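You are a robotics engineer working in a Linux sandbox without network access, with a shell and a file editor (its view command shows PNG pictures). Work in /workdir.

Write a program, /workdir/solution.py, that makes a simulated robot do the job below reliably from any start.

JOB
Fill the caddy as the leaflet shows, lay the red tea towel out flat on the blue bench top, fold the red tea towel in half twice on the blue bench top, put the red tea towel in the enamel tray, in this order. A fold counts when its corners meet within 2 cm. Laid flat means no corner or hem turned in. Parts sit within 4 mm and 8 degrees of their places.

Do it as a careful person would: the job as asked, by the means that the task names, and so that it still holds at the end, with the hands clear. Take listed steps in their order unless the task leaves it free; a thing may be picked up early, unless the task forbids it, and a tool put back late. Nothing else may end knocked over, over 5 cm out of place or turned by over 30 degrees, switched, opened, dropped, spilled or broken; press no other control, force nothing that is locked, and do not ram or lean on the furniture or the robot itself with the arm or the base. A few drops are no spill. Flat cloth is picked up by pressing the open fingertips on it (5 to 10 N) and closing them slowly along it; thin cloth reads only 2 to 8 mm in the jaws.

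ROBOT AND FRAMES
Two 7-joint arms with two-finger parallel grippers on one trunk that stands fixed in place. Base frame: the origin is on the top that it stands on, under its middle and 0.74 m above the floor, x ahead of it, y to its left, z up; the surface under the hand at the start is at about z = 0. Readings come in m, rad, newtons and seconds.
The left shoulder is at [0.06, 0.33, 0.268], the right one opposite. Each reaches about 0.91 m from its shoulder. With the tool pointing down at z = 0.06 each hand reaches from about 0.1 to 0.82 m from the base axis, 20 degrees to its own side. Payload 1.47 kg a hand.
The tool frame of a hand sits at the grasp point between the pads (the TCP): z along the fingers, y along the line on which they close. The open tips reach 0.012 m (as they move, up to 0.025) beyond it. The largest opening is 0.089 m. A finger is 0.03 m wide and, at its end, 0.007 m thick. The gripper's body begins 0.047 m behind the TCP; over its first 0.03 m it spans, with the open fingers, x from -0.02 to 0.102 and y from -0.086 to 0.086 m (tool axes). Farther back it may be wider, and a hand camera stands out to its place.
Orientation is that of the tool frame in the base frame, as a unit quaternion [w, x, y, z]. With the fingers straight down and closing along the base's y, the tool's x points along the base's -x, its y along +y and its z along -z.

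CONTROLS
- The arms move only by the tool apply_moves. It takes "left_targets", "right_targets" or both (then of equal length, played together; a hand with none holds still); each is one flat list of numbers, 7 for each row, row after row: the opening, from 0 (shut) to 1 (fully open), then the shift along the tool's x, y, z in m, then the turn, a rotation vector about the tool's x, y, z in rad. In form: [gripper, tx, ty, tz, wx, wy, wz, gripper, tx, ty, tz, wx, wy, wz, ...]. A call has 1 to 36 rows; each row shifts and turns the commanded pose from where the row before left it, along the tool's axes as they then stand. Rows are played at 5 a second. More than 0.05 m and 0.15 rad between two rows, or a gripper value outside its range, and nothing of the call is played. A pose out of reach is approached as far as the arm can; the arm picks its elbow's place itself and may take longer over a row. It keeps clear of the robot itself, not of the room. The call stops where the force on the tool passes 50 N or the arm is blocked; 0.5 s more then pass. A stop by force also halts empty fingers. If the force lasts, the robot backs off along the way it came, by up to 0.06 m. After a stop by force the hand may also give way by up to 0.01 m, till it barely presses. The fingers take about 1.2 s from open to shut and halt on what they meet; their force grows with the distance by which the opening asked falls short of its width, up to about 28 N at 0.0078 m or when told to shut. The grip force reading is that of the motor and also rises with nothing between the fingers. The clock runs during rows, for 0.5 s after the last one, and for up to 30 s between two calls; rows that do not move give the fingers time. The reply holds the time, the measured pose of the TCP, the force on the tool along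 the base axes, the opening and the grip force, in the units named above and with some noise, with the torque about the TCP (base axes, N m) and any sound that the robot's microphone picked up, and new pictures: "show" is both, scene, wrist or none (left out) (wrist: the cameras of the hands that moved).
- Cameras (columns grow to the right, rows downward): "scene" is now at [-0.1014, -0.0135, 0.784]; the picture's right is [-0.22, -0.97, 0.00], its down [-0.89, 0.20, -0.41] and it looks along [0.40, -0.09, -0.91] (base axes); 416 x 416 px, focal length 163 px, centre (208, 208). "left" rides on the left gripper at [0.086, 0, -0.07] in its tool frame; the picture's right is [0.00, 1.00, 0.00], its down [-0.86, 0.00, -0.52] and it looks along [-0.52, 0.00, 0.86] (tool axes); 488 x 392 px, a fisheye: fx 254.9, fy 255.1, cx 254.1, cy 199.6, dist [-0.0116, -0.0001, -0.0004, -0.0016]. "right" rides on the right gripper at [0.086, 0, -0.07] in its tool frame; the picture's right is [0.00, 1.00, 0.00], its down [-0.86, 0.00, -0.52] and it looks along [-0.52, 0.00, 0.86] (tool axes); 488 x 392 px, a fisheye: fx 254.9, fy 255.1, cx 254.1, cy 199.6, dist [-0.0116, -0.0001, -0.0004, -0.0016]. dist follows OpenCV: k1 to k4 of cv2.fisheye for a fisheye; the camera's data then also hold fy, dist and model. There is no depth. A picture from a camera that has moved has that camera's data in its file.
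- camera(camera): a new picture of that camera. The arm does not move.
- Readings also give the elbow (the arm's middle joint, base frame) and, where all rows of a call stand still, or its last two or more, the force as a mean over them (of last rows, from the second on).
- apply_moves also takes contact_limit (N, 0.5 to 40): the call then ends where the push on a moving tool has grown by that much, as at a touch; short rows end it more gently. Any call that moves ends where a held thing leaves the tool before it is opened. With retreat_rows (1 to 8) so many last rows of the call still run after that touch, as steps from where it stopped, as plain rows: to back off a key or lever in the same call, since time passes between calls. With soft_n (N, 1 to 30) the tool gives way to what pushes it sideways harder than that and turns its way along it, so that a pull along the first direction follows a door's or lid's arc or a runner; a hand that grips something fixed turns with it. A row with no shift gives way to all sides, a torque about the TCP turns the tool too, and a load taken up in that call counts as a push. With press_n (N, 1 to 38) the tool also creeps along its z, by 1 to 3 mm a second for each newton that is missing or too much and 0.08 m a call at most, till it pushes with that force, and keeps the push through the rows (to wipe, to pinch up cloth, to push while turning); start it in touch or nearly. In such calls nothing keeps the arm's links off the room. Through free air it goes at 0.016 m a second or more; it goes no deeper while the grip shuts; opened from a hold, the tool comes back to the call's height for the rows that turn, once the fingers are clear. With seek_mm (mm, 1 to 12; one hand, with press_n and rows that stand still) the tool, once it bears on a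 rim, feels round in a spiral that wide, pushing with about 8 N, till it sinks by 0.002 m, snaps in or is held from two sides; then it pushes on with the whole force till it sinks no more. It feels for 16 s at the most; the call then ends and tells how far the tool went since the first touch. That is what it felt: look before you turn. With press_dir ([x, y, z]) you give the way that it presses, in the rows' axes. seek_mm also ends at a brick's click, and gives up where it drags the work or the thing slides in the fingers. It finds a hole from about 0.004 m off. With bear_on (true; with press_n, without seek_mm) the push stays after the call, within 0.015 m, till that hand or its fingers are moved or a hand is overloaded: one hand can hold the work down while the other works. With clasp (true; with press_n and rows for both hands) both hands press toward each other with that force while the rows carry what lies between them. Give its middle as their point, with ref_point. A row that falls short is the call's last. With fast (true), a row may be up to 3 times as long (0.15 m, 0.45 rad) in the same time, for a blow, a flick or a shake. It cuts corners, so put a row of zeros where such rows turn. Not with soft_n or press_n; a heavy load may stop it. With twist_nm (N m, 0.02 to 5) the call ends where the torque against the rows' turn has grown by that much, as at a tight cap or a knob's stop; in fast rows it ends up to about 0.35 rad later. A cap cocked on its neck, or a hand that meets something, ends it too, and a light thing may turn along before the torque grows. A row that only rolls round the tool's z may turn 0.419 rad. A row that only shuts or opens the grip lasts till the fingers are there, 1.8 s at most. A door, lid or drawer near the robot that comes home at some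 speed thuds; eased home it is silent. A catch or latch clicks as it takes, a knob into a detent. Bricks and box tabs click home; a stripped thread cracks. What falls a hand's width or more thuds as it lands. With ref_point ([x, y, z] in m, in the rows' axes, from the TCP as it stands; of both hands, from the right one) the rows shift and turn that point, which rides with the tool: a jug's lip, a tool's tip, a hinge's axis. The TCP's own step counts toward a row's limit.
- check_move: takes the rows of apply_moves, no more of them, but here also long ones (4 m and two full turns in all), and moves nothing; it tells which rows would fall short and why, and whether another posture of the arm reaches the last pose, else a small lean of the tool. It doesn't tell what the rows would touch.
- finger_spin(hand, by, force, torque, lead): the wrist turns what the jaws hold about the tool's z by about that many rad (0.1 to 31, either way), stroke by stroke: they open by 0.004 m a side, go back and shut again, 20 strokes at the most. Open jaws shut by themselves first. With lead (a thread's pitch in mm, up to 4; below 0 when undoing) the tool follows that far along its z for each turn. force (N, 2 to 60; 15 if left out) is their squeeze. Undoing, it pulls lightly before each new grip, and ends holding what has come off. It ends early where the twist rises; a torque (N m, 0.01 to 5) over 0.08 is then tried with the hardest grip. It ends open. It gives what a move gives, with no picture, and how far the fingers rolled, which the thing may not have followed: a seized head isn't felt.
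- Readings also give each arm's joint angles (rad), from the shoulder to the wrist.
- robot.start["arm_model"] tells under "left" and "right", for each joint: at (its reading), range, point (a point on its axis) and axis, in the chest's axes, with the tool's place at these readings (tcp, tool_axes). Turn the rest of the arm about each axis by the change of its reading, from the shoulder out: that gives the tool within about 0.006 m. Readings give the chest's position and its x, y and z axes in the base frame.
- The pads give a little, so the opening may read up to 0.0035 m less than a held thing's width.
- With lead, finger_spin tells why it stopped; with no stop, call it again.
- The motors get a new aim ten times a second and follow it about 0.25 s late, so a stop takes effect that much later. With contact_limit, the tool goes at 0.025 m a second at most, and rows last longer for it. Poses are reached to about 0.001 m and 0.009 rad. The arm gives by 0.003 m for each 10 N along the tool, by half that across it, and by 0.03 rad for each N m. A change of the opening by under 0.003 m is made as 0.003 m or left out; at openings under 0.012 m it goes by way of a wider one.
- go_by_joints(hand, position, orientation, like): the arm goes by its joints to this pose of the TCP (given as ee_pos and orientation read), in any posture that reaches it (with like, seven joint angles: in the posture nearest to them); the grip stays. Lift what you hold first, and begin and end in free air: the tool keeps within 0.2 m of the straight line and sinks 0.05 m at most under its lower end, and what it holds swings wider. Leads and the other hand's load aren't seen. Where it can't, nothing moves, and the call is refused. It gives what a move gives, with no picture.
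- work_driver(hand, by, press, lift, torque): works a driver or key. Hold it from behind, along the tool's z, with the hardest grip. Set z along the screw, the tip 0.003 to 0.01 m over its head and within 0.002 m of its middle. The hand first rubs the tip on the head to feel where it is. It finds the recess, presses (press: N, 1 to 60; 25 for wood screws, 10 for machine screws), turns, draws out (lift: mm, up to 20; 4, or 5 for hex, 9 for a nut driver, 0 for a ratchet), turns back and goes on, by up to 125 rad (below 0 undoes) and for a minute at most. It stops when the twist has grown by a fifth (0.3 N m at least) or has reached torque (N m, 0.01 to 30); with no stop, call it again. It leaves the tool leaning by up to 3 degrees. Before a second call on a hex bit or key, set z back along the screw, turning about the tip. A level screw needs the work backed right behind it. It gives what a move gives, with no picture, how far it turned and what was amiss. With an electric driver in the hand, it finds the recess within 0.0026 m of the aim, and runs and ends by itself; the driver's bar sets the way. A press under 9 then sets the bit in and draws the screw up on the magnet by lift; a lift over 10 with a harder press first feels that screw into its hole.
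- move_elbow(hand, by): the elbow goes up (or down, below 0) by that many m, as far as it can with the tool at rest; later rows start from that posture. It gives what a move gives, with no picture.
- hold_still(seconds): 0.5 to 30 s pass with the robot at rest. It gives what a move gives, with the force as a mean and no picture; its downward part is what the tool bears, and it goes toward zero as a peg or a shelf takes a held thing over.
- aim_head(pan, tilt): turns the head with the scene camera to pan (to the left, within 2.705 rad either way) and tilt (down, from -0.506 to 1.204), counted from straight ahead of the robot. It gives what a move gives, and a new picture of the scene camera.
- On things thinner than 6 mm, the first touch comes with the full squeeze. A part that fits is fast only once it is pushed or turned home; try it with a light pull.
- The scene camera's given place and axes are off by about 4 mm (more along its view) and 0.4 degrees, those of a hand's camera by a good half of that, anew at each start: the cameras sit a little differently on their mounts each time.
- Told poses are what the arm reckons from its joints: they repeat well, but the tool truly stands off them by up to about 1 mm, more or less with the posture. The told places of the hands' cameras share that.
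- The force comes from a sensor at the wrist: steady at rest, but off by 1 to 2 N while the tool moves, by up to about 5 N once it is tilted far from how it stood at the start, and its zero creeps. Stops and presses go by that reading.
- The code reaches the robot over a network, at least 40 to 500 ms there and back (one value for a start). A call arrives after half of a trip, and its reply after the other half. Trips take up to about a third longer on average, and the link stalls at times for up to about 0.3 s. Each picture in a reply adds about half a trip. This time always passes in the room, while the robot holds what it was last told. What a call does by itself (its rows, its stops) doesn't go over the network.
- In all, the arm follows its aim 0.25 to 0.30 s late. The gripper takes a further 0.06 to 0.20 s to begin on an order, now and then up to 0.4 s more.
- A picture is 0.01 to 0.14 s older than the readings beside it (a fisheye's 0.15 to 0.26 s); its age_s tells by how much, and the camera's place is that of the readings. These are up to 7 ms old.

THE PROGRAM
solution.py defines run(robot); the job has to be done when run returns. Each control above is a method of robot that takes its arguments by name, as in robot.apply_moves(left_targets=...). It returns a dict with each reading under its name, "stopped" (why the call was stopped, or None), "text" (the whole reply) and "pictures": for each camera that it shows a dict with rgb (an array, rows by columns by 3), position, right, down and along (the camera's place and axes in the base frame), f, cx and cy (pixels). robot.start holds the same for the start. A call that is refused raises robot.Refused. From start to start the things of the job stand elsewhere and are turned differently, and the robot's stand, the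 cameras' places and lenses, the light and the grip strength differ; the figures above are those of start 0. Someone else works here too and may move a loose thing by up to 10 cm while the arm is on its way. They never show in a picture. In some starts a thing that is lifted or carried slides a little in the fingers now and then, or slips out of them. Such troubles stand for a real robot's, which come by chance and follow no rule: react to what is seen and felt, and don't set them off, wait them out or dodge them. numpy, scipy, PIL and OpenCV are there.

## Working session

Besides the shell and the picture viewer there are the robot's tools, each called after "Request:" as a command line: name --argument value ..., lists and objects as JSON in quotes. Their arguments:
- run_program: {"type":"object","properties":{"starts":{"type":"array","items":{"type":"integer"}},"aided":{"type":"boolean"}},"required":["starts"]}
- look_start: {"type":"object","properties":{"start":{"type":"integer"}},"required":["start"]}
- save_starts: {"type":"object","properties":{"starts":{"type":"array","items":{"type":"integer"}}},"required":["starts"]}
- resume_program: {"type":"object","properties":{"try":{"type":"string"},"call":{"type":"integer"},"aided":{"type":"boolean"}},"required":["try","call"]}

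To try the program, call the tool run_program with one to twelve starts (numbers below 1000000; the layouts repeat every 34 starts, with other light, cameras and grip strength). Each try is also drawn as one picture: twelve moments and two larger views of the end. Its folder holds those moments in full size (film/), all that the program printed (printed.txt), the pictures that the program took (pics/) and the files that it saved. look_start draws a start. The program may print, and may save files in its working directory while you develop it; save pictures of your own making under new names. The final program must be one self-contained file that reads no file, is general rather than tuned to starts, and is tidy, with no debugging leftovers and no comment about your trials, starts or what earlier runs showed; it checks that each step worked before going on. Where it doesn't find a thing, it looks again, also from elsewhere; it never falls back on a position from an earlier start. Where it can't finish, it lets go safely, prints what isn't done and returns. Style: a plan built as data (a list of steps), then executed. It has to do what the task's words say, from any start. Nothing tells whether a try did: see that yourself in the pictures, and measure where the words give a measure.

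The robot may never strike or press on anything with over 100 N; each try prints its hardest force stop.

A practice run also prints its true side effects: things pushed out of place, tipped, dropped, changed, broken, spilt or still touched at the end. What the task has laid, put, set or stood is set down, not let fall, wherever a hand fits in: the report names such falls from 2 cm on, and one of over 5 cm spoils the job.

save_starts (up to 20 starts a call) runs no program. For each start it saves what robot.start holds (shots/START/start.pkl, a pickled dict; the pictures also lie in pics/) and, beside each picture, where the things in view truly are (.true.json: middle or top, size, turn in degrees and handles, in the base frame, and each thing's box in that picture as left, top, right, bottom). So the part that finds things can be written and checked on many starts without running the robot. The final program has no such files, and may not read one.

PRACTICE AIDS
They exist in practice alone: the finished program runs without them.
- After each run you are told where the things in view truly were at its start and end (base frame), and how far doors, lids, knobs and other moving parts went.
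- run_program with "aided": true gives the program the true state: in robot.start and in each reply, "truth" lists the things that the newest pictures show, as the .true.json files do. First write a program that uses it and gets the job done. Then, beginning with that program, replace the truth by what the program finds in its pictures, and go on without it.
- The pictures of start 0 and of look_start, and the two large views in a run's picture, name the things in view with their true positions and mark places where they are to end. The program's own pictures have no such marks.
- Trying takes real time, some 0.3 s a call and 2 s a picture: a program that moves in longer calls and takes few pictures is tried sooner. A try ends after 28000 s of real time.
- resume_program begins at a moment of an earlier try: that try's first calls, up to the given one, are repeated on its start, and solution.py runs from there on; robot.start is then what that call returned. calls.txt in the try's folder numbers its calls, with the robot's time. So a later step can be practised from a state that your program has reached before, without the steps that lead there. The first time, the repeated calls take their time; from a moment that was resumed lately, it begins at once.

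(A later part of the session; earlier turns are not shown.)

```bash
cd /workdir; cat dev/src/45_fold.py dev/src/90_main.py
```

```text
# ---------------------------------------------------------------- working the towel

CAMERA = vec(0.086, 0, -0.07)       # where a hand's camera rides, in the tool frame
PARKED = Pose(vec(0.33, 0.5, 0.2), down(0))
INWARD = {LEFT: rad(-90), RIGHT: rad(90)}
SCOOPING = {LEFT: (24, 25), RIGHT: (31, 0)}     # lean and tilt; the left hand reaches the bench's edge only so
STRIP_SIZE = vec(0.155, 0.457)
SPREAD = dict(width=0.085, force=5, step=0.011)     # open fingertips slide folded layers as one
FLAT, FOLDED_ONCE, FOLDED_TWICE = ((0.22, 0.3), (0.42, 0.55)), ((0.145, 0.43), (0.185, 0.5)), ((0.145, 0.21), (0.205, 0.26))


def by_tip(tip, axes, width=None):
    """The pose that puts the middle between the fingertips at a point."""
    return Pose(tip - tip_reach(width or 0) * axes[:, 2], axes, width)


def by_finger(tip, axes, width, side):
    """The pose that puts the lowest corner of the finger on one side level with a point."""
    dip = 0.015 * abs(axes[2, 0]) * axes[:, 2]
    return by_tip(tip - dip - axes[:, 1] * np.sign(axes[:2, 1] @ side) * max(width, 0.004) / 2, axes, width)


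class Folding:
    """Lays the towel flat, folds it and puts it in the tray. It is always measured with the right hand's camera."""

    def __init__(self, rig, filling):
        self.rig, self.filling = rig, filling
        self.tray = self.edge = self.cloth = self.overhanging = None

    # -- looking

    def park(self):
        if length(self.rig.pose(LEFT).point - PARKED.point) > 0.01:
            self.rig.travel(LEFT, PARKED)

    def look(self, point, height, yaw=0.0):
        """A view from a height with a point in its middle, and the left hand out of the way."""
        self.park()
        self.lift(RIGHT, vec(max(point[0], 0.42), point[1], 0.2))
        self.rig.travel(RIGHT, Pose(vec(point + 0.26 * height * ray(yaw), height) - down(yaw) @ CAMERA, down(yaw)))
        return self.rig.look(RIGHT)

    def lift(self, hand, point):
        """Take a low right hand to a point, rising only there: close to its base, its elbow would go too far back."""
        here = self.rig.pose(hand)
        if hand == RIGHT and here.point[2] < 0.11:
            self.rig.move({hand: [Pose(vec(point[:2], z), here.axes) for z in (0.09, point[2])]})

    def see_tray(self):
        self.tray = find_tray([self.look(vec(0.38, 0.05), 0.4, rad(90))])
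        self.tray = find_tray([self.look(self.tray.centre, 0.3, rad(90))])
        log("TRAY", error_tray(self.tray))

    def see(self, centre, height=0.38, yaw=0.0):
        """Measure the towel, from further places while a part of it is out of sight."""
        views = [self.look(centre, height, yaw)]
        self.cloth = Cloth(views)
        for side in (1, -1):
            if not self.cloth.whole:
                views.append(self.look(vec(0.4, centre[1] + 0.1 * side), 0.38, side * rad(90)))
                self.cloth = Cloth(views)
        note(self.cloth)
        return self.cloth

    def obstacles(self):
        """The tray's walls and the things at the caddy's end of the bench, as balls."""
        walls = [at_height(at_height(self.tray.sides().reshape(-1, 2), z), radius) for z, radius in ((0.01, 0), (TRAY_TOP - TRAY_LIP, TRAY_LIP))]
        return np.vstack([self.filling.obstacles(), *walls])

    def berth(self, wish, margin):
        """The box nearest to a wished one that keeps a margin from all other things, or as much of it as can be."""
        balls = self.obstacles()
        things = np.vstack([balls[balls[:, 2] < 0.02], *(vec(arm.base, 0, 0.055) for arm in self.rig.arms.values())])
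        shifts = grid(np.arange(-0.02, 0.001, 0.004), np.arange(-0.06, 0.061, 0.001)).reshape(-1, 2)
        rooms = (wish.outside(things[:, :2] - shifts[:, None]) - things[:, 3]).min(1)
        best = np.argmax(4 * np.minimum(rooms, margin) - np.linalg.norm(shifts, axis=1))
        log("BERTH", wish.centre + shifts[best], "room %.3f" % rooms[best])
        return wish._replace(centre=wish.centre + shifts[best])

    # -- what the hands do

    def fingertips(self, paths, width=0.0):
        """Paths of (point, yaw) as poses just over the cloth; a hand leans over its fingers' flat side to reach far."""
        poses = {}
        for hand, path in paths.items():
            home, side = self.rig.arms[hand].base - path[0][0], across(ray(path[0][1]))
            lean = np.clip((length(home) - 0.68) / 0.15, 0, 0.35)
            poses[hand] = [self.aside(by_tip(vec(point, 0.008), down(yaw, lean, side * np.sign(side @ home)), width))[0]
                           for point, yaw in path]
        return poses

    def aside(self, *poses):
        """Poses of a hand, moved along the bench as little as it takes to be clear of the other things."""
        balls = self.obstacles()
        for shift in sorted(np.arange(-0.024, 0.025, 0.003), key=abs):
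            moved = [pose._replace(point=pose.point + (0, shift, 0)) for pose in poses]
            if all(clearance(pose, balls) > 0.005 for pose in moved):
                if abs(shift) > 0.001: log("ASIDE %.3f" % shift, poses[0].point)
                return moved
        raise NoRoom("there is no room for a hand at the towel")

    def come_down(self, paths):
        """Bring hands from above to the starts of their paths, with the arms posed to follow these."""
        for hand in sorted(paths, reverse=True):
            first, last = paths[hand][0], paths[hand][-1]
            way = [Pose(vec(first.point[:2], 0.12), first.axes), *paths[hand], raised(last, 0.03)]
            self.lift(hand, way[0].point)
            self.rig.travel(hand, way[0], self.rig.arms[hand].best_swing(way))
        self.rig.move({hand: [raised(path[0], 0.04)] for hand, path in paths.items()}, step=0.03)
        if self.rig.move({hand: [raised(path[0], 0.004)] for hand, path in paths.items()}, step=0.005, contact_limit=8):
            raise Failed("something is in the way of a hand")
        self.rig.move({hand: path[:1] for hand, path in paths.items()})
        return paths

    def draw(self, paths, force=5.5, step=0.006):
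        """Press the fingertips on the cloth and draw it along; the force is on top of what they read in the air."""
        force += np.clip(max(self.rig.read(hand, "ft_force")[2] for hand in paths), 0, 3)
        self.rig.move({hand: path[1:] for hand, path in paths.items()}, step=step, turn=0.06, rest=5, press_n=force)
        self.rig.rise(paths, 0.06)

    def slide(self, boxes, holds, width=0.0, **options):
        """Draw the whole towel from box to box; holds gives each hand's (point, yaw) in the box's frame."""
        paths = {hand: [(box.at(point), box.angle + yaw) for box in boxes] for hand, (point, yaw) in holds.items()}
        self.draw(self.come_down(self.fingertips(paths, width)), **options)

    def holding(self, hand, ahead, point, lean, tilt=0):
        """Tool axes for an edge across the way ahead. The hand's top leans that way by some degrees, as far as
        the arm's reach allows, and tilts outward along the edge."""
        yaw = heading(ahead) + INWARD[hand]
        limits = (vec(0.235, 0.755) - length(point - 0.28 * rad(tilt) * ray(yaw) - self.rig.arms[hand].base)) / 0.3
        return spin(np.clip(rad(lean), *limits) * vec(across(ahead), 0)) @ down(yaw, -rad(tilt))

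    def scoop(self, points, ahead, depth):
        """Pass a finger of each hand under an edge that hangs over the bench's, turn it up and shut the jaws."""
        rig, paths = self.rig, {}
        for hand, point in points.items():
            inmost, (lean, tilt) = max(0.007 - depth, self.edge + 0.005 - point[0]), SCOOPING[hand]
            holding = partial(self.holding, hand, ahead, point - depth * ahead, tilt=tilt)
            low = max(0.005 - 0.088 * abs(holding(lean)[2, 1]), -0.034)     # the other finger stays over the cloth
            way = [(0.012, 0.03, lean - 8), (0.01, -0.012, lean - 3), (0.002, low, lean), (inmost + 0.005, low, lean),
                   (inmost, 0.75 * low, lean), (inmost, 0.35 * low, lean), (inmost - 0.002, 0.001, lean), (-depth, 0.007, lean)]
            widths = [0.088] * len(way) + [*np.linspace(0.085, 0.014, 9), 0, 0]
            way += [(-depth, 0.007, angle) for angle in np.linspace(lean, lean - 5, 11)]
            paths[hand] = self.aside(*(by_finger(vec(point + out * ahead, z), holding(angle), width, ahead)
                                       for (out, z, angle), width in zip(way, widths)))
            rig.travel(hand, Pose(vec(point - 0.04 * ahead, 0.13), self.holding(hand, ahead, point, 0, tilt)))
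        rig.move({hand: path[:4] for hand, path in paths.items()}, step=0.02)
        if rig.move({hand: path[4:8] for hand, path in paths.items()}, step=0.003, contact_limit=12):
            self.edge += 0.003
            rig.shift(points, vec(0.01 * ahead, 0.01))
            raise Failed("a finger has met the bench's edge")
        rig.play({hand: path[8:] for hand, path in paths.items()})
        self.check_grip(points)

    def check_grip(self, hands):
        log("GRIP", [self.rig.read(hand, "gripper_width") for hand in hands])
        if not all(map(self.rig.holds, hands)):
            raise Failed("the towel is not in the jaws")

    def station(self, hand, ahead, point, *stance):
        return self.aside(by_tip(vec(point, stance[0]), self.holding(hand, ahead, point, *stance[1:]), 0.0))[0]

    def carry(self, ahead, ways, step=0.02):
        """Take held edges through stations, and feel that they are still held."""
        self.rig.move({hand: [self.station(hand, ahead, *station) for station in way] for hand, way in ways.items()},
                      step=step, turn=0.1)
        self.check_grip(ways)

    def unhand(self, hands, outward, width):
        """Open the jaws slowly, following the edge as it drops, and lift the hands off."""
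        poses = {hand: self.rig.pose(hand) for hand in hands}
        self.rig.play({hand: [Pose(pose.point + vec(outward * w / 4, 0), pose.axes, w)
                              for w in (0, 0, *np.linspace(0.013, width, 4), width)] for hand, pose in poses.items()})
        self.rig.shift(hands, 0.04 * UP, step=0.014)

    def check_size(self, bounds, trouble):
        """Fail unless the sides of the towel's box, the shorter one first, are within bounds."""
        size = np.sort(self.cloth.box.size)
        if (size < bounds[0]).any() or (size > bounds[1]).any():
            raise Failed(f"{trouble}: it covers {size[0]:.3f} by {size[1]:.3f} m")

    # -- laying it flat

    def open_flap(self, flap):
        """Draw a turned-in corner out, across the nearer side first, while the other hand pins the cloth behind it."""
        rig, box, (depth, corner, outward) = self.rig, self.cloth.opened(), flap
        local = turned(outward, -box.angle)
        insets = np.array([(0.045, 0.008), (0.02, 0.012)])[:, ::1 if abs(local[1]) > abs(local[0]) else -1]
        way = [corner - (2 * depth - 0.031) * outward, *(corner - turned(insets * np.sign(local), box.angle))]
        hand, other = (LEFT, RIGHT) if outward[1] > 0 else (RIGHT, LEFT)
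        pin = box.nearest(corner - max(0.39, 2 * depth + 0.15) * outward, inset=0.04)
        home = rig.arms[other].base - pin
        pin += max(0, length(home) - 0.74) * unit(home)
        yaw = heading(across(outward) * np.sign(-outward[1]))
        log("FLAP depth %.3f" % depth, way[0], outward)
        paths = self.come_down(self.fingertips({hand: [(point, yaw) for point in way], other: [(pin, yaw)]}))
        rig.shift([other], 0, rest=4, press_n=8, bear_on=True)
        self.draw({hand: paths[hand]}, force=4.5, step=0.012)
        rig.rise([other], 0.08)

    def square_up(self, goal):
        """Draw two corners to their places: those of a side that falls short, or else the one farthest off and its opposite."""
        now, inward = self.cloth.corners, goal.corners(0.03) - goal.corners()
        sides = {pair: length(now[pair[0]] - now[pair[1]]) for pair in ((FAR_LEFT, FAR_RIGHT), (NEAR_LEFT, NEAR_RIGHT))}
        pair = min(sides, key=sides.get)
        if sides[pair] > TOWEL_SIZE[1] - 0.04:
            pair = (NEAR_LEFT, FAR_RIGHT) if np.linalg.norm(now - goal.corners(), axis=1).argmax() % 2 else (FAR_LEFT, NEAR_RIGHT)
        log("SQUARE", pair)
        paths = {hand: [(points[corner] + inward[corner], goal.angle + INWARD[hand]) for points in (now, goal.corners())]
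                 for hand, corner in zip(HANDS, pair)}
        self.draw(self.come_down(self.fingertips(paths)))

    def lay_flat(self):
        """Slide the towel to a free place, open its turned-in corners and draw it square."""
        self.see_tray()
        y = self.tray.centre[1] - 0.22
        self.edge = self.edge or find_bench_edge([self.look(vec(0.53, y), 0.25, rad(90))], y)
        log("EDGE %.4f" % self.edge)
        goal = self.berth(Box(vec(self.edge - 0.186, self.tray.centre[1] - 0.35), 0.0, TOWEL_SIZE), 0.012)
        squared = False
        for attempt in range(12):
            cloth = self.see(goal.centre)
            self.check_size(FLAT, "the towel cannot be opened")
            box = cloth.opened()
            flaps = [flap for flap in map(cloth.flap, (NEAR_RIGHT, NEAR_LEFT, FAR_RIGHT, FAR_LEFT))
                     if flap.depth > (0.026 if squared else 0.045)]
            errors = np.linalg.norm(cloth.corners - goal.corners(), axis=1)
            log("FLAPS", np.array([cloth.flap(k).depth for k in range(4)]), errors, "dent %.4f" % -cloth.box.outside(cloth.outline).min())
            squared = False
            if np.linalg.norm(box.corners() - goal.corners(), axis=1).max() > (0.05 if attempt else 0.008):
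                self.slide([box, goal], {LEFT: ((-0.105, 0.11), rad(-25)), RIGHT: ((0.105, -0.165), rad(-25))})
            elif flaps:
                for flap in flaps:
                    self.open_flap(flap)
            elif errors.max() > 0.011:
                self.square_up(goal)
                squared = True
            else:
                return
        raise Failed("the towel does not lie flat")

    # -- folding it

    def far_corners(self):
        """Where the flat towel's far corners are; over the bench's edge they droop, so go by the near ones."""
        return {hand: vec(self.cloth.corner(near)[0] + 0.312, self.cloth.corner(far)[1])
                for hand, near, far in ((LEFT, NEAR_LEFT, FAR_LEFT), (RIGHT, NEAR_RIGHT, FAR_RIGHT))}

    def bring_hem_to_edge(self):
        """Draw the flat towel by its leading corners till its far hem hangs a little over the bench's edge."""
        for _ in range(4):
            far = self.far_corners()
            short = {hand: self.edge + 0.018 - far[hand][0] for hand in HANDS}
            log("SHORT", np.round([1000 * v for v in short.values()]))
            if all(-0.006 < way < 0.004 for way in short.values()):
                return
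            paths = {hand: [(far[hand] + (out - (0.05 if way > -0.003 else 0.26), 0) + 0.03 * ray(INWARD[hand]), INWARD[hand])
                            for out in (0, way + 0.002 * np.sign(way))] for hand, way in short.items()}
            self.draw(self.come_down(self.fingertips(paths)))
            self.see(vec(self.edge - 0.14, self.cloth.box.centre[1]))
        raise Failed("the towel's hem does not hang over the bench's edge")

    def fold_lengthwise(self):
        """Scoop up the two far corners and carry them over to the near ones, with the hem taut between the hands."""
        self.bring_hem_to_edge()
        box, far = self.cloth.box, self.far_corners()
        near = {LEFT: self.cloth.corner(NEAR_LEFT), RIGHT: self.cloth.corner(NEAR_RIGHT)}
        ahead, left = ray(box.angle), across(ray(box.angle))
        inset = {LEFT: -0.033 * left, RIGHT: 0.024 * left}
        held = {LEFT: 0.033 * ahead + 0.005 * left, RIGHT: 0.033 * ahead - 0.003 * left}       # the cloth that unrolls from the jaws
        tilt = {LEFT: 22, RIGHT: 18}

        def arc(hands, *stations):
            ends = {hand: np.array([far[hand] - 0.021 * ahead, near[hand] + held[hand]]) + inset[hand] for hand in hands}
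            self.carry(ahead, {hand: [((1 - share, share) @ ends[hand], z, lean,
                                       np.interp(share, (0, 0.24), (SCOOPING[hand][1], tilt[hand])))
                                      for share, z, lean in stations] for hand in hands})

        self.scoop({hand: far[hand] + inset[hand] for hand in HANDS}, ahead, 0.021)
        peek('scooped')
        try:
            arc(HANDS, (0.01, 0.022, 20), (0.07, 0.044, 15), (0.24, 0.08, 8), (0.47, 0.118, 0), (0.58, 0.122, 0), (0.77, 0.093, -3))
        except Failed:
            if any(map(self.rig.holds, HANDS)):
                arc(list(filter(self.rig.holds, HANDS)), (0.45, 0.09, 0), (0.2, 0.06, 0), (0.08, 0.025, 0))
            raise
        for hand in HANDS:
            corner = corner_below(self.rig.look(hand), near[hand], -ahead - 0.6 * unit(inset[hand]))
            if length(corner - near[hand]) > 0.012:     # the lower layer has been dragged
                near[hand] = corner
        arc(HANDS, (0.9, 0.056, -8), (0.975, 0.03, -12), (1, 0.016, -12))
        peek('landed')
        self.unhand(HANDS, -ahead, 0.05)
        self.see(box.centre - 0.03 * ahead)
        self.check_size(FOLDED_ONCE, "the towel is not folded in half")

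    def hang_over_edge(self):
        """Slide the folded towel till its far end hangs over the bench's edge as wished; that end droops, so go by the other."""
        goal = self.overhanging
        for slack in (0.004, 0.004, 0.006, 0.008):
            box = self.see(goal.centre, 0.32, rad(90)).box
            out = self.cloth.end(-1)[0] - (goal.centre[0] - goal.size[0] / 2)
            log("OUT %.3f" % out, "far %.3f" % (self.cloth.end(1)[0] - self.edge), "%.1f" % np.degrees(box.angle))
            if abs(out) < slack and abs(box.angle) < rad(8):
                return
            if self.tray.outside(self.cloth.outline).min() < 0:
                break
            self.slide([box, Box(box.centre - (out + 0.002 * np.sign(out), 0), 0.0, box.size)],
                       {RIGHT: ((box.size[0] / 2 - 0.12, 0), INWARD[RIGHT])}, **SPREAD)
        raise Failed("the towel's end does not hang over the bench's edge")

    def turn_strip(self):
        """Turn the folded strip a quarter turn, so that one end hangs a little over the bench's far edge."""
        box = self.cloth.box
        start = vec(self.edge - 0.262, box.centre[1])
        end = vec(self.edge + 0.026 - STRIP_SIZE[1] / 2, min(self.tray.centre[1] - 0.22, -0.14))
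        self.overhanging = Box(end, 0.0, STRIP_SIZE[::-1])
        way = [self.berth(Box(start + (end - start) * share, rad(angle), STRIP_SIZE), 0.012)
               for angle, share in ((10, 0), (20, 0), (45, (0.1, 0.1)), (70, (0.6, 0.55)))]
        self.slide([box, *way, Box(end, rad(90), STRIP_SIZE)],
                   {LEFT: ((0, 0.15), INWARD[LEFT]), RIGHT: ((0, -0.15), INWARD[RIGHT])}, **SPREAD)
        self.hang_over_edge()

    def fold_across(self):
        """Scoop up the end that hangs over the edge, as one turns a page, and carry it over to the other end."""
        box, corners = self.cloth.box, self.cloth.corners
        ahead, left = ray(box.angle), across(ray(box.angle))

        def arc(corner, *stations):
            self.carry(ahead, {RIGHT: [(corner + out * ahead + (0.052 + aside) * left, z, lean) for out, aside, z, lean in stations]})

        self.check_size(FOLDED_ONCE, "the first fold has not held")
        far = corners[FAR_RIGHT] + (0.451 - (corners[FAR_RIGHT] - self.cloth.end(-1)) @ ahead) * ahead
        self.scoop({RIGHT: far + 0.052 * left}, ahead, 0.024)
        pull = 0.718 - far[0]
        arc(far, (-0.015, 0, 0.023, 30), (0.022, 0, 0.04, 15), (pull, 0, 0.075, 0))
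        near = corners[NEAR_RIGHT] + (pull + 0.045) * ahead - 0.015 * left
        arc(near, (0.31, 0, 0.13, 0), (0.22, 0.025, 0.15, 0), (0.145, 0.035, 0.11, -10))
        near = corner_below(self.rig.look(RIGHT), near, -ahead - left)
        arc(near, (0.078, 0.035, 0.052, -20), (0.045, 0.013, 0.025, -20), (0.031, -0.001, 0.016, -20), (0.026, -0.001, 0.016, -20))
        self.unhand([RIGHT], -ahead, 0.05)
        self.see(near + 0.115 * ahead + 0.08 * left, 0.28, rad(90))
        self.check_size(FOLDED_TWICE, "the towel is not folded twice")

    # -- into the tray

    def turn_stack(self):
        """Turn the folded towel half round, so that its four hems hang a little over the bench's far edge."""
        box = self.cloth.box
        middle = vec(self.edge - 0.19, min(self.tray.centre[1] - 0.28, -0.19))
        size = vec(length(self.cloth.end(1) - self.cloth.end(-1)), box.size[1])
        self.overhanging = Box(vec(self.edge + 0.026 - size[0] / 2, middle[1]), 0.0, size)
        way = [Box(centre, angle, size) for centre, angle in (
            (middle, box.angle), (middle, rad(90)), (middle, rad(180)), (self.overhanging.centre + (0.005, 0), rad(180)))]
        self.slide([box, *way], {RIGHT: ((0, 0), rad(-90))}, **SPREAD)
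        self.hang_over_edge()

    def put_in_tray(self):
        """Scoop up all four hems, lift the towel and lay it out along the tray's floor."""
        box = self.cloth.box
        self.check_size(FOLDED_TWICE, "the second fold has not held")
        self.see_tray()
        ahead, side = ray(box.angle), box.size[1] / 2 - 0.07
        start = self.cloth.end(1) + side * across(ahead)
        self.scoop({RIGHT: start}, ahead, 0.035)
        self.carry(ahead, {RIGHT: [(start - back * ahead, z, lean) for back, z, lean in (
            (0.032, 0.03, 30), (0.055, 0.11, 15), (0.12, 0.2, 0), (0.19, 0.26, 0))]})
        self.carry(ray(self.tray.angle), {RIGHT: [(self.tray.at((x, side)), z, lean) for x, z, lean in (
            (-0.13, 0.26, 0), (-0.115, 0.205, 0), (-0.055, 0.163, 5), (0.022, 0.097, 15), (0.065, 0.045, 25), (0.078, 0.022, 25))]}, step=0.016)
        self.unhand([RIGHT], ray(self.tray.angle), 0.04)
        self.see(self.tray.centre, 0.3, rad(90))
        log("RIM %.4f" % self.tray.outside(self.cloth.outline).max())
        self.check_size(FOLDED_TWICE, "the towel has not stayed folded")
        if self.tray.outside(self.cloth.outline).max() > 0.005:
            raise Failed("the towel hangs over the tray's rim")


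# ---------------------------------------------------------------- the job

Step = namedtuple("Step", "goal action before_retry", defaults=[None])


def plan(rig):
    """The job's steps. Each one checks its own result; one that may be tried again tells what must come first."""
    filling = Filling(rig)
    folding = Folding(rig, filling)
    return [
        Step("take the left hand out of the way", folding.park),
        *(Step(f"put the {part.name} in the caddy", partial(filling.put, part)) for part in LEAFLET),
        Step("lay the towel out flat", folding.lay_flat, folding.park),
        Step("fold the towel in half", folding.fold_lengthwise, folding.lay_flat),
        Step("turn the folded towel to the bench's edge", folding.turn_strip),
        Step("fold the towel in half again", folding.fold_across, folding.hang_over_edge),
        Step("turn the towel's hems to the bench's edge", folding.turn_stack),
        Step("put the towel in the tray", folding.put_in_tray, folding.hang_over_edge),
    ]


def execute(rig, step):
    for retries in (2, 1, 0):
        try:
            TAG[0] = step.goal; log("STEP", step.goal, "call", rig.robot.n)
            return step.action()
        except Failed as failure:
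            if not (retries and step.before_retry):
                raise
            print(f"Trying again to {step.goal}: {failure}.")
            log("RETRY", failure)
            rig.let_go(HANDS)
            step.before_retry()


def run(robot):
    rig = Rig(robot)
    RIG[0] = rig
    steps = plan(rig)
    for index, step in enumerate(steps):
        try:
            execute(rig, step)
        except (Failed, robot.Refused) as failure:
            log("FAILED", traceback.format_exc())
            with suppress(Failed, robot.Refused):
                rig.let_go(HANDS)
            print(f"Stopped: {failure}. Not done: {'; '.join(rest.goal for rest in steps[index:])}.")
            return
    print("The caddy is filled, and the towel lies folded in the tray.")
```

```bash
cd /workdir; cat dev/src/30_caddy.py dev/src/35_fill.py
```

```text
# ---------------------------------------------------------------- seeing the caddy and its parts

UP = vec(0, 0, 1)
Kind = namedtuple("Kind", "radius side painted height grip_z hole_radius")
BOTTLE = Kind(radius=0.021, side=0.09, painted=0.09, height=0.13, grip_z=0.087, hole_radius=0.0217)
POT = Kind(radius=0.016, side=0.066, painted=0.046, height=0.07, grip_z=0.06, hole_radius=0.0167)
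CADDY_SIZE, CADDY_TOP, CADDY_FLOOR = vec(0.12, 0.188), 0.034, 0.008
SHEET_WIDTH, SHEET_TOP, SHEET_SLOPE = 0.42, 0.265, 0.5      # the leaflet leans back by that much of its height
WOOD = Colour((0.12, -0.15, -0.12), (0.06, 0.075, 0.19))
CHROME = Colour((-0.09, 0.05, 0.33), (0.05, 0.045, 0.27))

# What the leaflet shows: each part with its hole, in the caddy's own frame, and its colour.
Part = namedtuple("Part", "name kind hole colour")
LEAFLET = [
    Part("relish bottle", BOTTLE, (-0.031, 0.0627), Colour((0.2, -0.04, -0.7), (0.12, 0.1, 0.2))),
    Part("mustard bottle", BOTTLE, (-0.031, 0), Colour((0.12, -1.05, -0.22), (0.08, 0.3, 0.25))),
    Part("tomato sauce bottle", BOTTLE, (-0.031, -0.0627), Colour((0.9, 0.04, -0.62), (0.2, 0.1, 0.25))),
    Part("herb pot", POT, (0.031, 0.0627), Colour((-0.56, -0.1, -0.58), (0.11, 0.1, 0.25))),
    Part("pepper pot", POT, (0.031, 0), Colour((-0.25, 0.18, -0.85), (0.12, 0.08, 0.22))),
    Part("salt pot", POT, (0.031, -0.0627), Colour((-0.11, 0.07, 0.05), (0.055, 0.04, 0.22))),
]
Found = namedtuple("Found", "foot axis score")      # the middle of a part's bottom, and the way to its top


def hole_of(part, caddy):
    return caddy[:2] + turned(part.hole, caddy[2])


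def rims(parts, caddy):
    return at_height([circle(hole_of(part, caddy), part.kind.hole_radius) for part in parts], CADDY_TOP)


def fit_caddy(views, empty, caddy):
    """The caddy's (x, y, angle) near a guess, measured on the holes still empty; or None."""
    caddy, found = fit_edges(views, lambda values, view: rims(empty, values), caddy, vec(0.005, 0.005, 0.02))
    return caddy if found[0] > 0.7 or found.mean() > 0.6 else None


def match_caddy(views, last=None):
    """The caddy's rough (x, y, angle) by its wood; if it was seen before, it has not been turned round."""
    def wood(local):
        holes = [np.linalg.norm(local - part.hole, axis=-1) < part.kind.hole_radius for part in LEAFLET]
        return (np.abs(local) < CADDY_SIZE / 2).all(-1) & ~np.any(holes, 0)

    angles = rad(np.arange(0, 360, 3)) if last is None else last[2] + rad(np.arange(-60, 61, 3))
    plan = Plan(views, lambda view: view.like(WOOD), ((0.2, 0.65), (-1.0, -0.3)), CADDY_TOP)
    caddy, fit = plan.match(wood, CADDY_SIZE, angles)
    if fit < 0.15:
        raise Failed("the caddy is not in sight")
    return caddy


def calibrate_camera(views, caddy):
    """The correction of the camera's mount by which views from several sides agree on the caddy's holes."""
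    def curves(values, view):
        view.remount(values[3:])
        return rims(LEAFLET, values)

    values, found = fit_edges(views, curves, vec(caddy, np.zeros(6)), vec(0.01, 0.01, 0.05, [0.002] * 3, [0.005] * 3))
    if found.mean() < 0.8:
        raise Failed("the caddy's holes are not in sight")
    return values[3:]


def find_sheet(views):
    """The middle of the leaflet's lower edge, and the way that it faces."""
    plan = Plan(views, lambda view: 1 - view.like(BENCH), ((-0.02, 0.32), (-1.1, -0.35)), 0, step=0.004)
    return plan.match(lambda local: (local[..., 0] < 0) & (local[..., 0] > -0.04) & (np.abs(local[..., 1]) < SHEET_WIDTH / 2),
                      (0.056, SHEET_WIDTH), rad(np.arange(-20, 21, 2)))[0]


def facing(view, feet, axis, kind):
    """For parts at feet: the directions toward the camera and to the side, and the sine and cosine of the view."""
    sight = view.eye - feet - axis * kind.side / 2
    sight /= np.linalg.norm(sight, axis=-1, keepdims=True)
    side = np.cross(axis, sight)
    sine = np.linalg.norm(side, axis=-1, keepdims=True) + 1e-6
    return np.cross(side / sine, axis), side / sine, sine[..., 0], sight @ axis


def top_colour(part):
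    return part.colour if part.kind is BOTTLE else CHROME


def likeness(views, part, feet, axis):
    """How well the views show the part at each of the feet: its colours within its outline and not around it."""
    kind, r = part.kind, part.kind.radius
    flank = [(*(r * ray(a)), z * kind.painted) for a in (-0.8, 0, 0.8) for z in (0.1, 0.35, 0.6, 0.9)]
    top = [(*point, kind.side + (0.004 if axis[2] else -0.006)) for point in circle((0, 0), 0.6 * r, 6)]
    top += [(0, 0, z) for z in (0.1, 0.11, 0.12) if kind is BOTTLE]
    ring = [(0, side * (r + 0.006), z * kind.side) for side in (-1, 1) for z in (0.15, 0.5, 0.9)]
    if axis[2]:
        ring += [(r + 0.006, 0, -0.004), (-r - 0.006, 0, kind.side + 0.01)]
    else:
        ring += [(0, side * 0.013, z) for side in (-1, 1) for z in (-0.012, max(kind.height - 0.004, kind.side + 0.016))]
        ring += [(0, 0, -0.014), (0, 0, kind.height + 0.014)]
    sums = np.zeros((2, 3, len(feet)))
    for view in views:
        front, side, sine, cosine = facing(view, feet, axis, kind)
        body, lid = view.like(part.colour), view.like(top_colour(part))
        for row, (samples, layer, weight) in enumerate([(flank, body, sine ** 2), (top, lid, cosine > -0.3),
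                                                        (ring, np.maximum(body, lid), 1)]):
            f, s, z = np.array(samples).T[..., None, None]
            value, seen = view.at(layer, feet + f * front + s * side + z * axis)
            sums[:, row] += (value * seen).mean(0) * weight, seen.mean(0) * weight
    flank, top, ring = sums[0] / (sums[1] + [[0.02], [0.1], [0.1]])
    return np.sqrt((flank + 0.02) * (top + 0.02)) - 0.7 * ring


def likeliest(views, part, feet, axes):
    scores = np.array([likeness(views, part, feet, axis) for axis in axes])
    which, where = np.unravel_index(scores.argmax(), scores.shape)
    return Found(feet[where], axes[which], scores.max())


def fit_part(views, part, found):
    """A found part's place, measured on its two sides and the front of its bottom."""
    kind, heights, arc = part.kind, np.linspace(0.012, part.kind.side - 0.008, 12), np.linspace(-1.2, 1.2, 12)
    lines = [(0 * arc, 0 * arc + 1, heights), (0 * arc, 0 * arc - 1, heights), (np.cos(arc), np.sin(arc), 0 * arc + 0.001)]

    def pose(values):
        return Found(found.foot + vec(values[:2], 0), spin(values[2] * UP) @ found.axis, found.score)

    def outline(values, view):
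        foot, axis, _ = pose(values)
        front, side, _, _ = facing(view, foot, axis, kind)
        return np.array([foot + kind.radius * (np.outer(f, front) + np.outer(s, side)) + np.outer(z, axis)
                         for f, s, z in lines])

    return pose(fit_edges(views, outline, np.zeros(3), vec(0.004, 0.004, 0.1), (4, 3, 2))[0])


def find_part(views, part, places):
    """Where a part stands among the places on the bench, or lies, if that fits clearly better."""
    near = at_height(grid(*[np.arange(-0.006, 0.0061, 0.002)] * 2).reshape(-1, 2), 0)
    best = likeliest(views, part, at_height(places, 0), [UP])
    best = likeliest(views, part, best.foot + near, [UP])
    if best.score < 0.62:
        lying = likeliest(views, part, at_height(places, part.kind.radius), at_height(circle((0, 0), 1, 24), 0))
        lying = likeliest(views, part, lying.foot + near, [spin(turn * UP) @ lying.axis for turn in (-0.1, 0, 0.1)])
        best = lying if lying.score > best.score + 0.11 else best
    return fit_part(views, part, best)


# ---------------------------------------------------------------- filling the caddy

CARRY_Z = 0.148     # height of a carried part's bottom: over the bottles in the caddy
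LOOKOUTS = [[((0.33, -0.72, 0.33), -90), ((0.42, -0.63, 0.27), 0), ((0.33, -0.56, 0.33), 90)],
            [((0.36, -0.5, 0.3), 30), ((0.44, -0.74, 0.3), -40), ((0.32, -0.8, 0.3), -120)]]


class NoRoom(Failed):
    """Other things leave the hand no room."""


def hand_points(width):
    """Points on the outside of a hand and its wrist, in the tool frame."""
    half, tip = width / 2, tip_reach(width)
    finger = [(half, tip), (half + 0.007, tip), (half + 0.009, 0), (half + 0.017, -0.015), (half + 0.028, -0.03),
              (half + 0.042, -0.047), (half + 0.042, -0.075), (half + 0.015, -0.047)]
    points = [(x, side * y, z) for y, z in finger for side in (-1, 1) for x in (-0.016, 0, 0.016)]
    points += [(x, y, z) for x in (-0.02, 0.04, 0.06, 0.08, 0.102) for y in (-0.03, -0.01, 0.01, 0.03)
               for z in (-0.047, -0.075)]
    points += [(*point, z) for point in circle((0, 0), 0.052, 16) for z in (-0.08, -0.14, -0.2)]
    return np.array(points)


def clearance(pose, balls):
    """Least distance from a hand to things given as balls, one (x, y, z, radius) in each row."""
    points = pose.point + hand_points(pose.width) @ pose.axes.T
    return (cdist(points, balls[:, :3]) - balls[:, 3]).min()


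def raised(pose, by):
    return pose._replace(point=pose.point + by * UP)


def balls_of(part, found):
    kind = part.kind
    chain = [(z, kind.radius) for z in np.linspace(0.008, kind.side - 0.006, 8)]
    chain += [(0.1, 0.016), (0.115, 0.008), (0.125, 0.006)] * (kind is BOTTLE)
    return np.array([vec(found.foot + z * found.axis, radius) for z, radius in chain])


class Filling:
    """Puts the parts in the caddy with the right hand, and keeps what is known of where things are."""

    def __init__(self, rig):
        self.rig = rig
        self.caddy = self.sheet = None
        self.views, self.loose, self.placed = [], {}, []

    def empty(self):
        return [part for part in LEAFLET if part not in self.placed]

    def seated(self, part):
        return Found(vec(hole_of(part, self.caddy), CADDY_FLOOR), UP, 1)

    def obstacles(self, but=None):
        """All that stands on this end of the bench, as balls."""
        things = {**self.loose, **{part: self.seated(part) for part in self.placed}}
        block = self.caddy[:2] + turned(grid(np.linspace(-0.047, 0.047, 7), np.linspace(-0.081, 0.081, 11)), self.caddy[2])
        z, y = grid(np.arange(0, SHEET_TOP, 0.015), np.linspace(-1, 1, 29) * (SHEET_WIDTH / 2 - 0.01)).reshape(-1, 2).T
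        sheet = at_height(self.sheet[:2] + turned(np.stack([-SHEET_SLOPE * z - 0.012, y], 1), self.sheet[2]), z)
        return np.vstack([at_height(at_height(block.reshape(-1, 2), 0.018), 0.018), at_height(sheet, 0.014),
                          *(balls_of(part, found) for part, found in things.items() if part is not but)])

    def free_places(self):
        """The places on the bench at which a loose part could be."""
        places = grid(np.arange(0.06, 0.6, 0.006), np.arange(-0.99, -0.25, 0.006)).reshape(-1, 2)
        x, y = turned(places - self.sheet[:2], -self.sheet[2]).T
        clear = (x > 0.012) | (np.abs(y) > SHEET_WIDTH / 2 + 0.02)
        clear &= (np.abs(turned(places - self.caddy[:2], -self.caddy[2])) > CADDY_SIZE / 2).any(1)
        return places[clear & (np.linalg.norm(places - self.rig.arms[RIGHT].base, axis=1) > 0.1)]

    def look_round(self, lookouts):
        rig, views = self.rig, []
        rig.rise([RIGHT], 0.38 if rig.pose(RIGHT).point[0] < 0.12 else 0.3)
        for point, yaw in lookouts:
            (rig.swing if rig.holds(RIGHT) else rig.travel)(RIGHT, Pose(vec(point), down(rad(yaw))))
            views.append(rig.look(RIGHT))
        return views

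    def find_caddy(self, views):
        caddy = match_caddy(views, self.caddy)
        if self.caddy is None:
            self.rig.mount[RIGHT] = calibrate_camera(views, caddy)
        caddy = fit_caddy(views, self.empty(), caddy)
        if caddy is None:
            raise Failed("the caddy's holes are not in sight")
        self.caddy = caddy

    def survey(self):
        """Find the caddy, the leaflet and the loose parts; where one is not plain to see, look from more sides."""
        self.views, self.loose = [], {}
        for lookouts in LOOKOUTS:
            self.views += self.look_round(lookouts)
            try:
                self.find_caddy(self.views)
            except Failed:
                continue
            self.sheet = find_sheet(self.views)
            finds = {part: find_part(self.views, part, self.free_places()) for part in self.empty()}
            for part, found in finds.items(): log("FOUND", part.name, found.foot, found.axis, "%.2f" % found.score, error(part, found))
            self.loose = {part: found for part, found in finds.items() if found.score > 0.33}
            if all(found.score > 0.55 and found.axis[2] for found in finds.values()):
                return

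    def roomiest(self, part, options):
        """Of (pose, dislike) pairs, a pose that the hand can come down to, clear of the other things."""
        balls, arm = self.obstacles(but=part), self.rig.arms[RIGHT]
        rooms = [min(clearance(raised(pose, z), balls) for z in (0, 0.03, 0.06)) for pose, _ in options]
        for room, (pose, _) in sorted(zip(rooms, options), key=lambda pair: pair[1][1] - min(pair[0], 0.016)):
            if room > 0.001 and all(arm.posture(raised(pose, z)) is not None for z in (CARRY_Z, 0)):
                log("pose", pose.point, "yaw %.0f lean %.0f room %.3f" % (np.degrees(yaw_of(pose.axes)), np.degrees(lean_of(pose.axes)), room))
                return pose
        raise NoRoom(f"there is no room for the hand at the {part.name}")

    def hole_yaw(self, part):
        """Where the hand's camera points as a part goes in: the fingers then pass beside no bottle."""
        return wrap(self.caddy[2] - rad(90) * (part.kind is BOTTLE))

    def look_closer(self, part):
        """How far a part is from where it was thought to be, by one more view from near by."""
        view, found = self.rig.look(RIGHT), self.loose[part]
        near = at_height(grid(*[np.arange(-0.021, 0.022, 0.003)] * 2).reshape(-1, 2), 0)
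        scores = likeness([view], part, found.foot + near, found.axis)
        here = scores[np.linalg.norm(near, axis=1) < 0.0035].max()
        log("STILL %.2f %.2f" % (here, scores.max()), error(part, found))
        if here < max(0.2, 0.65 * scores.max()):
            raise Failed(f"the {part.name} is not where it was")
        log("   ", error(part, fit_part([*self.views, view], part, found)))
        return fit_part([*self.views, view], part, found).foot - found.foot

    def take(self, part, grasp):
        """Come down on a part from above, see that it is still there, and shut the jaws on it."""
        rig = self.rig
        rig.travel(RIGHT, Pose(vec(grasp.point[:2], 0.21), grasp.axes))
        rig.move({RIGHT: [raised(grasp, max(0.06, 0.14 - grasp.point[2]))]})
        if rig.move({RIGHT: [grasp._replace(point=grasp.point + self.look_closer(part))]}, step=0.02, contact_limit=6):
            raise Failed(f"something is in the way of the {part.name}")
        rig.shift([RIGHT], 0, width=0.0)
        if abs(rig.read(RIGHT, "gripper_width") - 2 * part.kind.radius + 0.001) > 0.004:
            rig.shift([RIGHT], 0, width=grasp.width)
            raise Failed(f"the jaws missed the {part.name}")

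    def release(self, part):
        self.rig.shift([RIGHT], 0, width=2 * part.kind.radius + 0.012)
        self.rig.shift([RIGHT], -0.045 * self.rig.pose(RIGHT).axes[:, 2])
        self.rig.withdraw(RIGHT)

    def set_down(self, part, pose):
        """Carry a held part to a pose on the bench, lower it till it touches and let go."""
        rig, over = self.rig, Pose(vec(pose.point[:2], CARRY_Z + part.kind.grip_z), pose.axes)
        rig.rise([RIGHT], over.point[2], step=0.025)
        rig.swing(RIGHT, over._replace(axes=down(yaw_of(pose.axes), max(0, lean_of(pose.axes)))), step=0.03)
        rig.move({RIGHT: [over]}, turn=0.1)
        rig.move({RIGHT: [Pose(pose.point - 0.01 * UP, pose.axes)]}, step=0.01, contact_limit=3)
        self.release(part)

    def handle(self, part, grasp, place):
        """Take a part and place it; if that fails with the part still held, put it back."""
        self.take(part, grasp)
        try:
            place()
        except Failed:
            if self.rig.holds(RIGHT):
                self.set_down(part, grasp)
            raise

    def grasp_standing(self, part):
        point = self.loose[part].foot + part.kind.grip_z * UP
        return self.roomiest(part, [(Pose(point, down(yaw, lean), 2 * part.kind.radius + 0.02),
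                                     0.001 * abs(yaw - self.hole_yaw(part)) + 0.015 * lean)
                                    for lean in rad([0, 10, 18, 25]) for yaw in rad(np.arange(-150, 121, 15))])

    def grasp_lying(self, part):
        """From above, near the part's top, with the camera on that side."""
        (foot, axis, _), kind = self.loose[part], part.kind
        return self.roomiest(part, [
            (Pose(vec((foot + (kind.grip_z - 0.008 + 0.012 * lean) * axis)[:2], 0.026 + 0.012 * lean),
                  down(heading(axis) + skew, lean), 2 * kind.radius + 0.02), 0.03 * abs(skew) - 0.015 * lean)
            for lean in rad([25, 15, 5]) for skew in rad([0, -12, 12])])

    def stand_elsewhere(self, part, away_from=None):
        """Stand a part, upright or lying, on a free spot of the bench."""
        (foot, axis, _), base = self.loose[part], self.rig.arms[RIGHT].base
        grasp = self.grasp_standing(part) if axis[2] else self.grasp_lying(part)
        upright = spin(np.cross(vec(ray(yaw_of(grasp.axes)), 0), UP) * (0 if axis[2] else np.pi / 2))
        bench = Plan(self.views, lambda view: view.like(BENCH), ((0.2, 0.52), (-0.9, -0.38)), 0, step=0.006)
        spots = bench.places[::5, ::5][cv2.blur(bench.value, (9, 9))[::5, ::5] > 0.85]
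        balls, options = self.obstacles(but=part), []
        for spot in spots[(cdist(spots, balls[:, :2]) - balls[:, 3]).min(1) > 0.045]:
            if length(spot - base) < 0.6 and (away_from is None or length(spot - away_from) > 0.16):
                for skew in rad([0, -35, 35, -70, 70]):
                    turn = spin((heading(spot - base) + skew - yaw_of(grasp.axes)) * UP) @ upright
                    pose = Pose(vec(spot, 0) + turn @ (grasp.point - foot), turn @ grasp.axes, grasp.width)
                    wrist = pose.point - 0.27 * pose.axes[:, 2]
                    if cdist([wrist], balls[:, :3]).min() > 0.17 and length(wrist[:2] - base) > 0.24:
                        options.append((pose, 0.002 * abs(skew) - 0.03 * min(wrist[1], -0.35)))
        stand = self.roomiest(part, options)
        self.handle(part, grasp, lambda: self.set_down(part, stand))

    def make_room(self, part):
        """Move the part that stands nearest to this one out of the way."""
        here = self.loose[part].foot + part.kind.grip_z * self.loose[part].axis
        rooms = {other: clearance(Pose(here, down(0), 0.06), balls_of(other, found))
                 for other, found in self.loose.items() if other is not part and found.axis[2]}
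        if min(rooms.values(), default=1) > 0.05:
            raise Failed(f"there is no room for the hand at the {part.name}")
        self.stand_elsewhere(min(rooms, key=rooms.get), away_from=here[:2])

    def over_hole(self, part):
        """Carry a part to over its hole, wherever the caddy now is; gives the pose with the part at the bench's level."""
        rig, held = self.rig, self.rig.pose(RIGHT).axes
        rig.rise([RIGHT], CARRY_Z + part.kind.grip_z, step=0.025)
        for lookouts in [*LOOKOUTS, None]:
            axes = spin((self.hole_yaw(part) - yaw_of(held)) * UP) @ held
            rig.swing(RIGHT, Pose(vec(hole_of(part, self.caddy), CARRY_Z + part.kind.grip_z), axes), step=0.03)
            caddy = fit_caddy([rig.look(RIGHT)], self.empty(), self.caddy)
            log("OVER", None if caddy is None else np.round(1000 * (hole_of(part, caddy) - hole_of(part, self.caddy)), 1))
            if caddy is not None:
                self.caddy = caddy
                return Pose(vec(hole_of(part, caddy), part.kind.grip_z), axes)
            if lookouts:
                self.find_caddy(self.look_round(lookouts))
        raise Failed("the caddy's holes are not in sight")

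    def insert(self, part):
        """Lower a held part into its hole, feeling for the hole if it meets the rim."""
        rig, goal = self.rig, self.over_hole(part)
        rig.move({RIGHT: [raised(goal, CADDY_TOP + 0.018)]}, step=0.03)
        for seek in (4, 9, None):
            rig.rise([RIGHT], goal.point[2] - 0.006, step=0.01, contact_limit=4)
            log("DEPTH %.4f" % (rig.pose(RIGHT).point[2] - part.kind.grip_z), seek)
            if rig.pose(RIGHT).point[2] - part.kind.grip_z < CADDY_TOP - 0.01:
                return
            if seek:
                rig.move({RIGHT: [rig.pose(RIGHT)]}, rest=3, press_n=9, seek_mm=seek, press_dir=(-UP @ goal.axes).tolist())
                rig.shift([RIGHT], 0.002 * UP)
        raise Failed(f"the {part.name} does not go into its hole")

    def stands_in_hole(self, part):
        view = self.rig.look(RIGHT)
        top = at_height(circle(hole_of(part, self.caddy), 0.008, 8), CADDY_FLOOR + part.kind.side + 0.004)
        log("SEATED %.2f" % view.at(view.like(top_colour(part)), top)[0].mean(), error(part, self.seated(part)))
        return view.at(view.like(top_colour(part)), top)[0].mean() > 0.2

    def try_to_put(self, part):
        """Put a part in its hole and give True, or else do what must be done first."""
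        if part not in self.loose:
            self.survey()
        if part not in self.loose:
            raise Failed(f"the {part.name} is not in sight")
        try:
            if not self.loose[part].axis[2]:
                return self.stand_elsewhere(part)
            grasp = self.grasp_standing(part)
        except NoRoom:
            return self.make_room(part)
        self.handle(part, grasp, lambda: self.insert(part))
        self.release(part)
        return self.stands_in_hole(part)

    def put(self, part):
        trouble = Failed(f"the {part.name} is not seen in its hole")
        for _ in range(8):
            try:
                TAG[0] = part.name
                if self.try_to_put(part):
                    self.placed.append(part)
                    del self.loose[part]
                    return
            except Failed as failure:
                log("TROUBLE", failure)
                trouble = failure
                self.rig.let_go([RIGHT])
            self.loose = {}
        raise trouble
```

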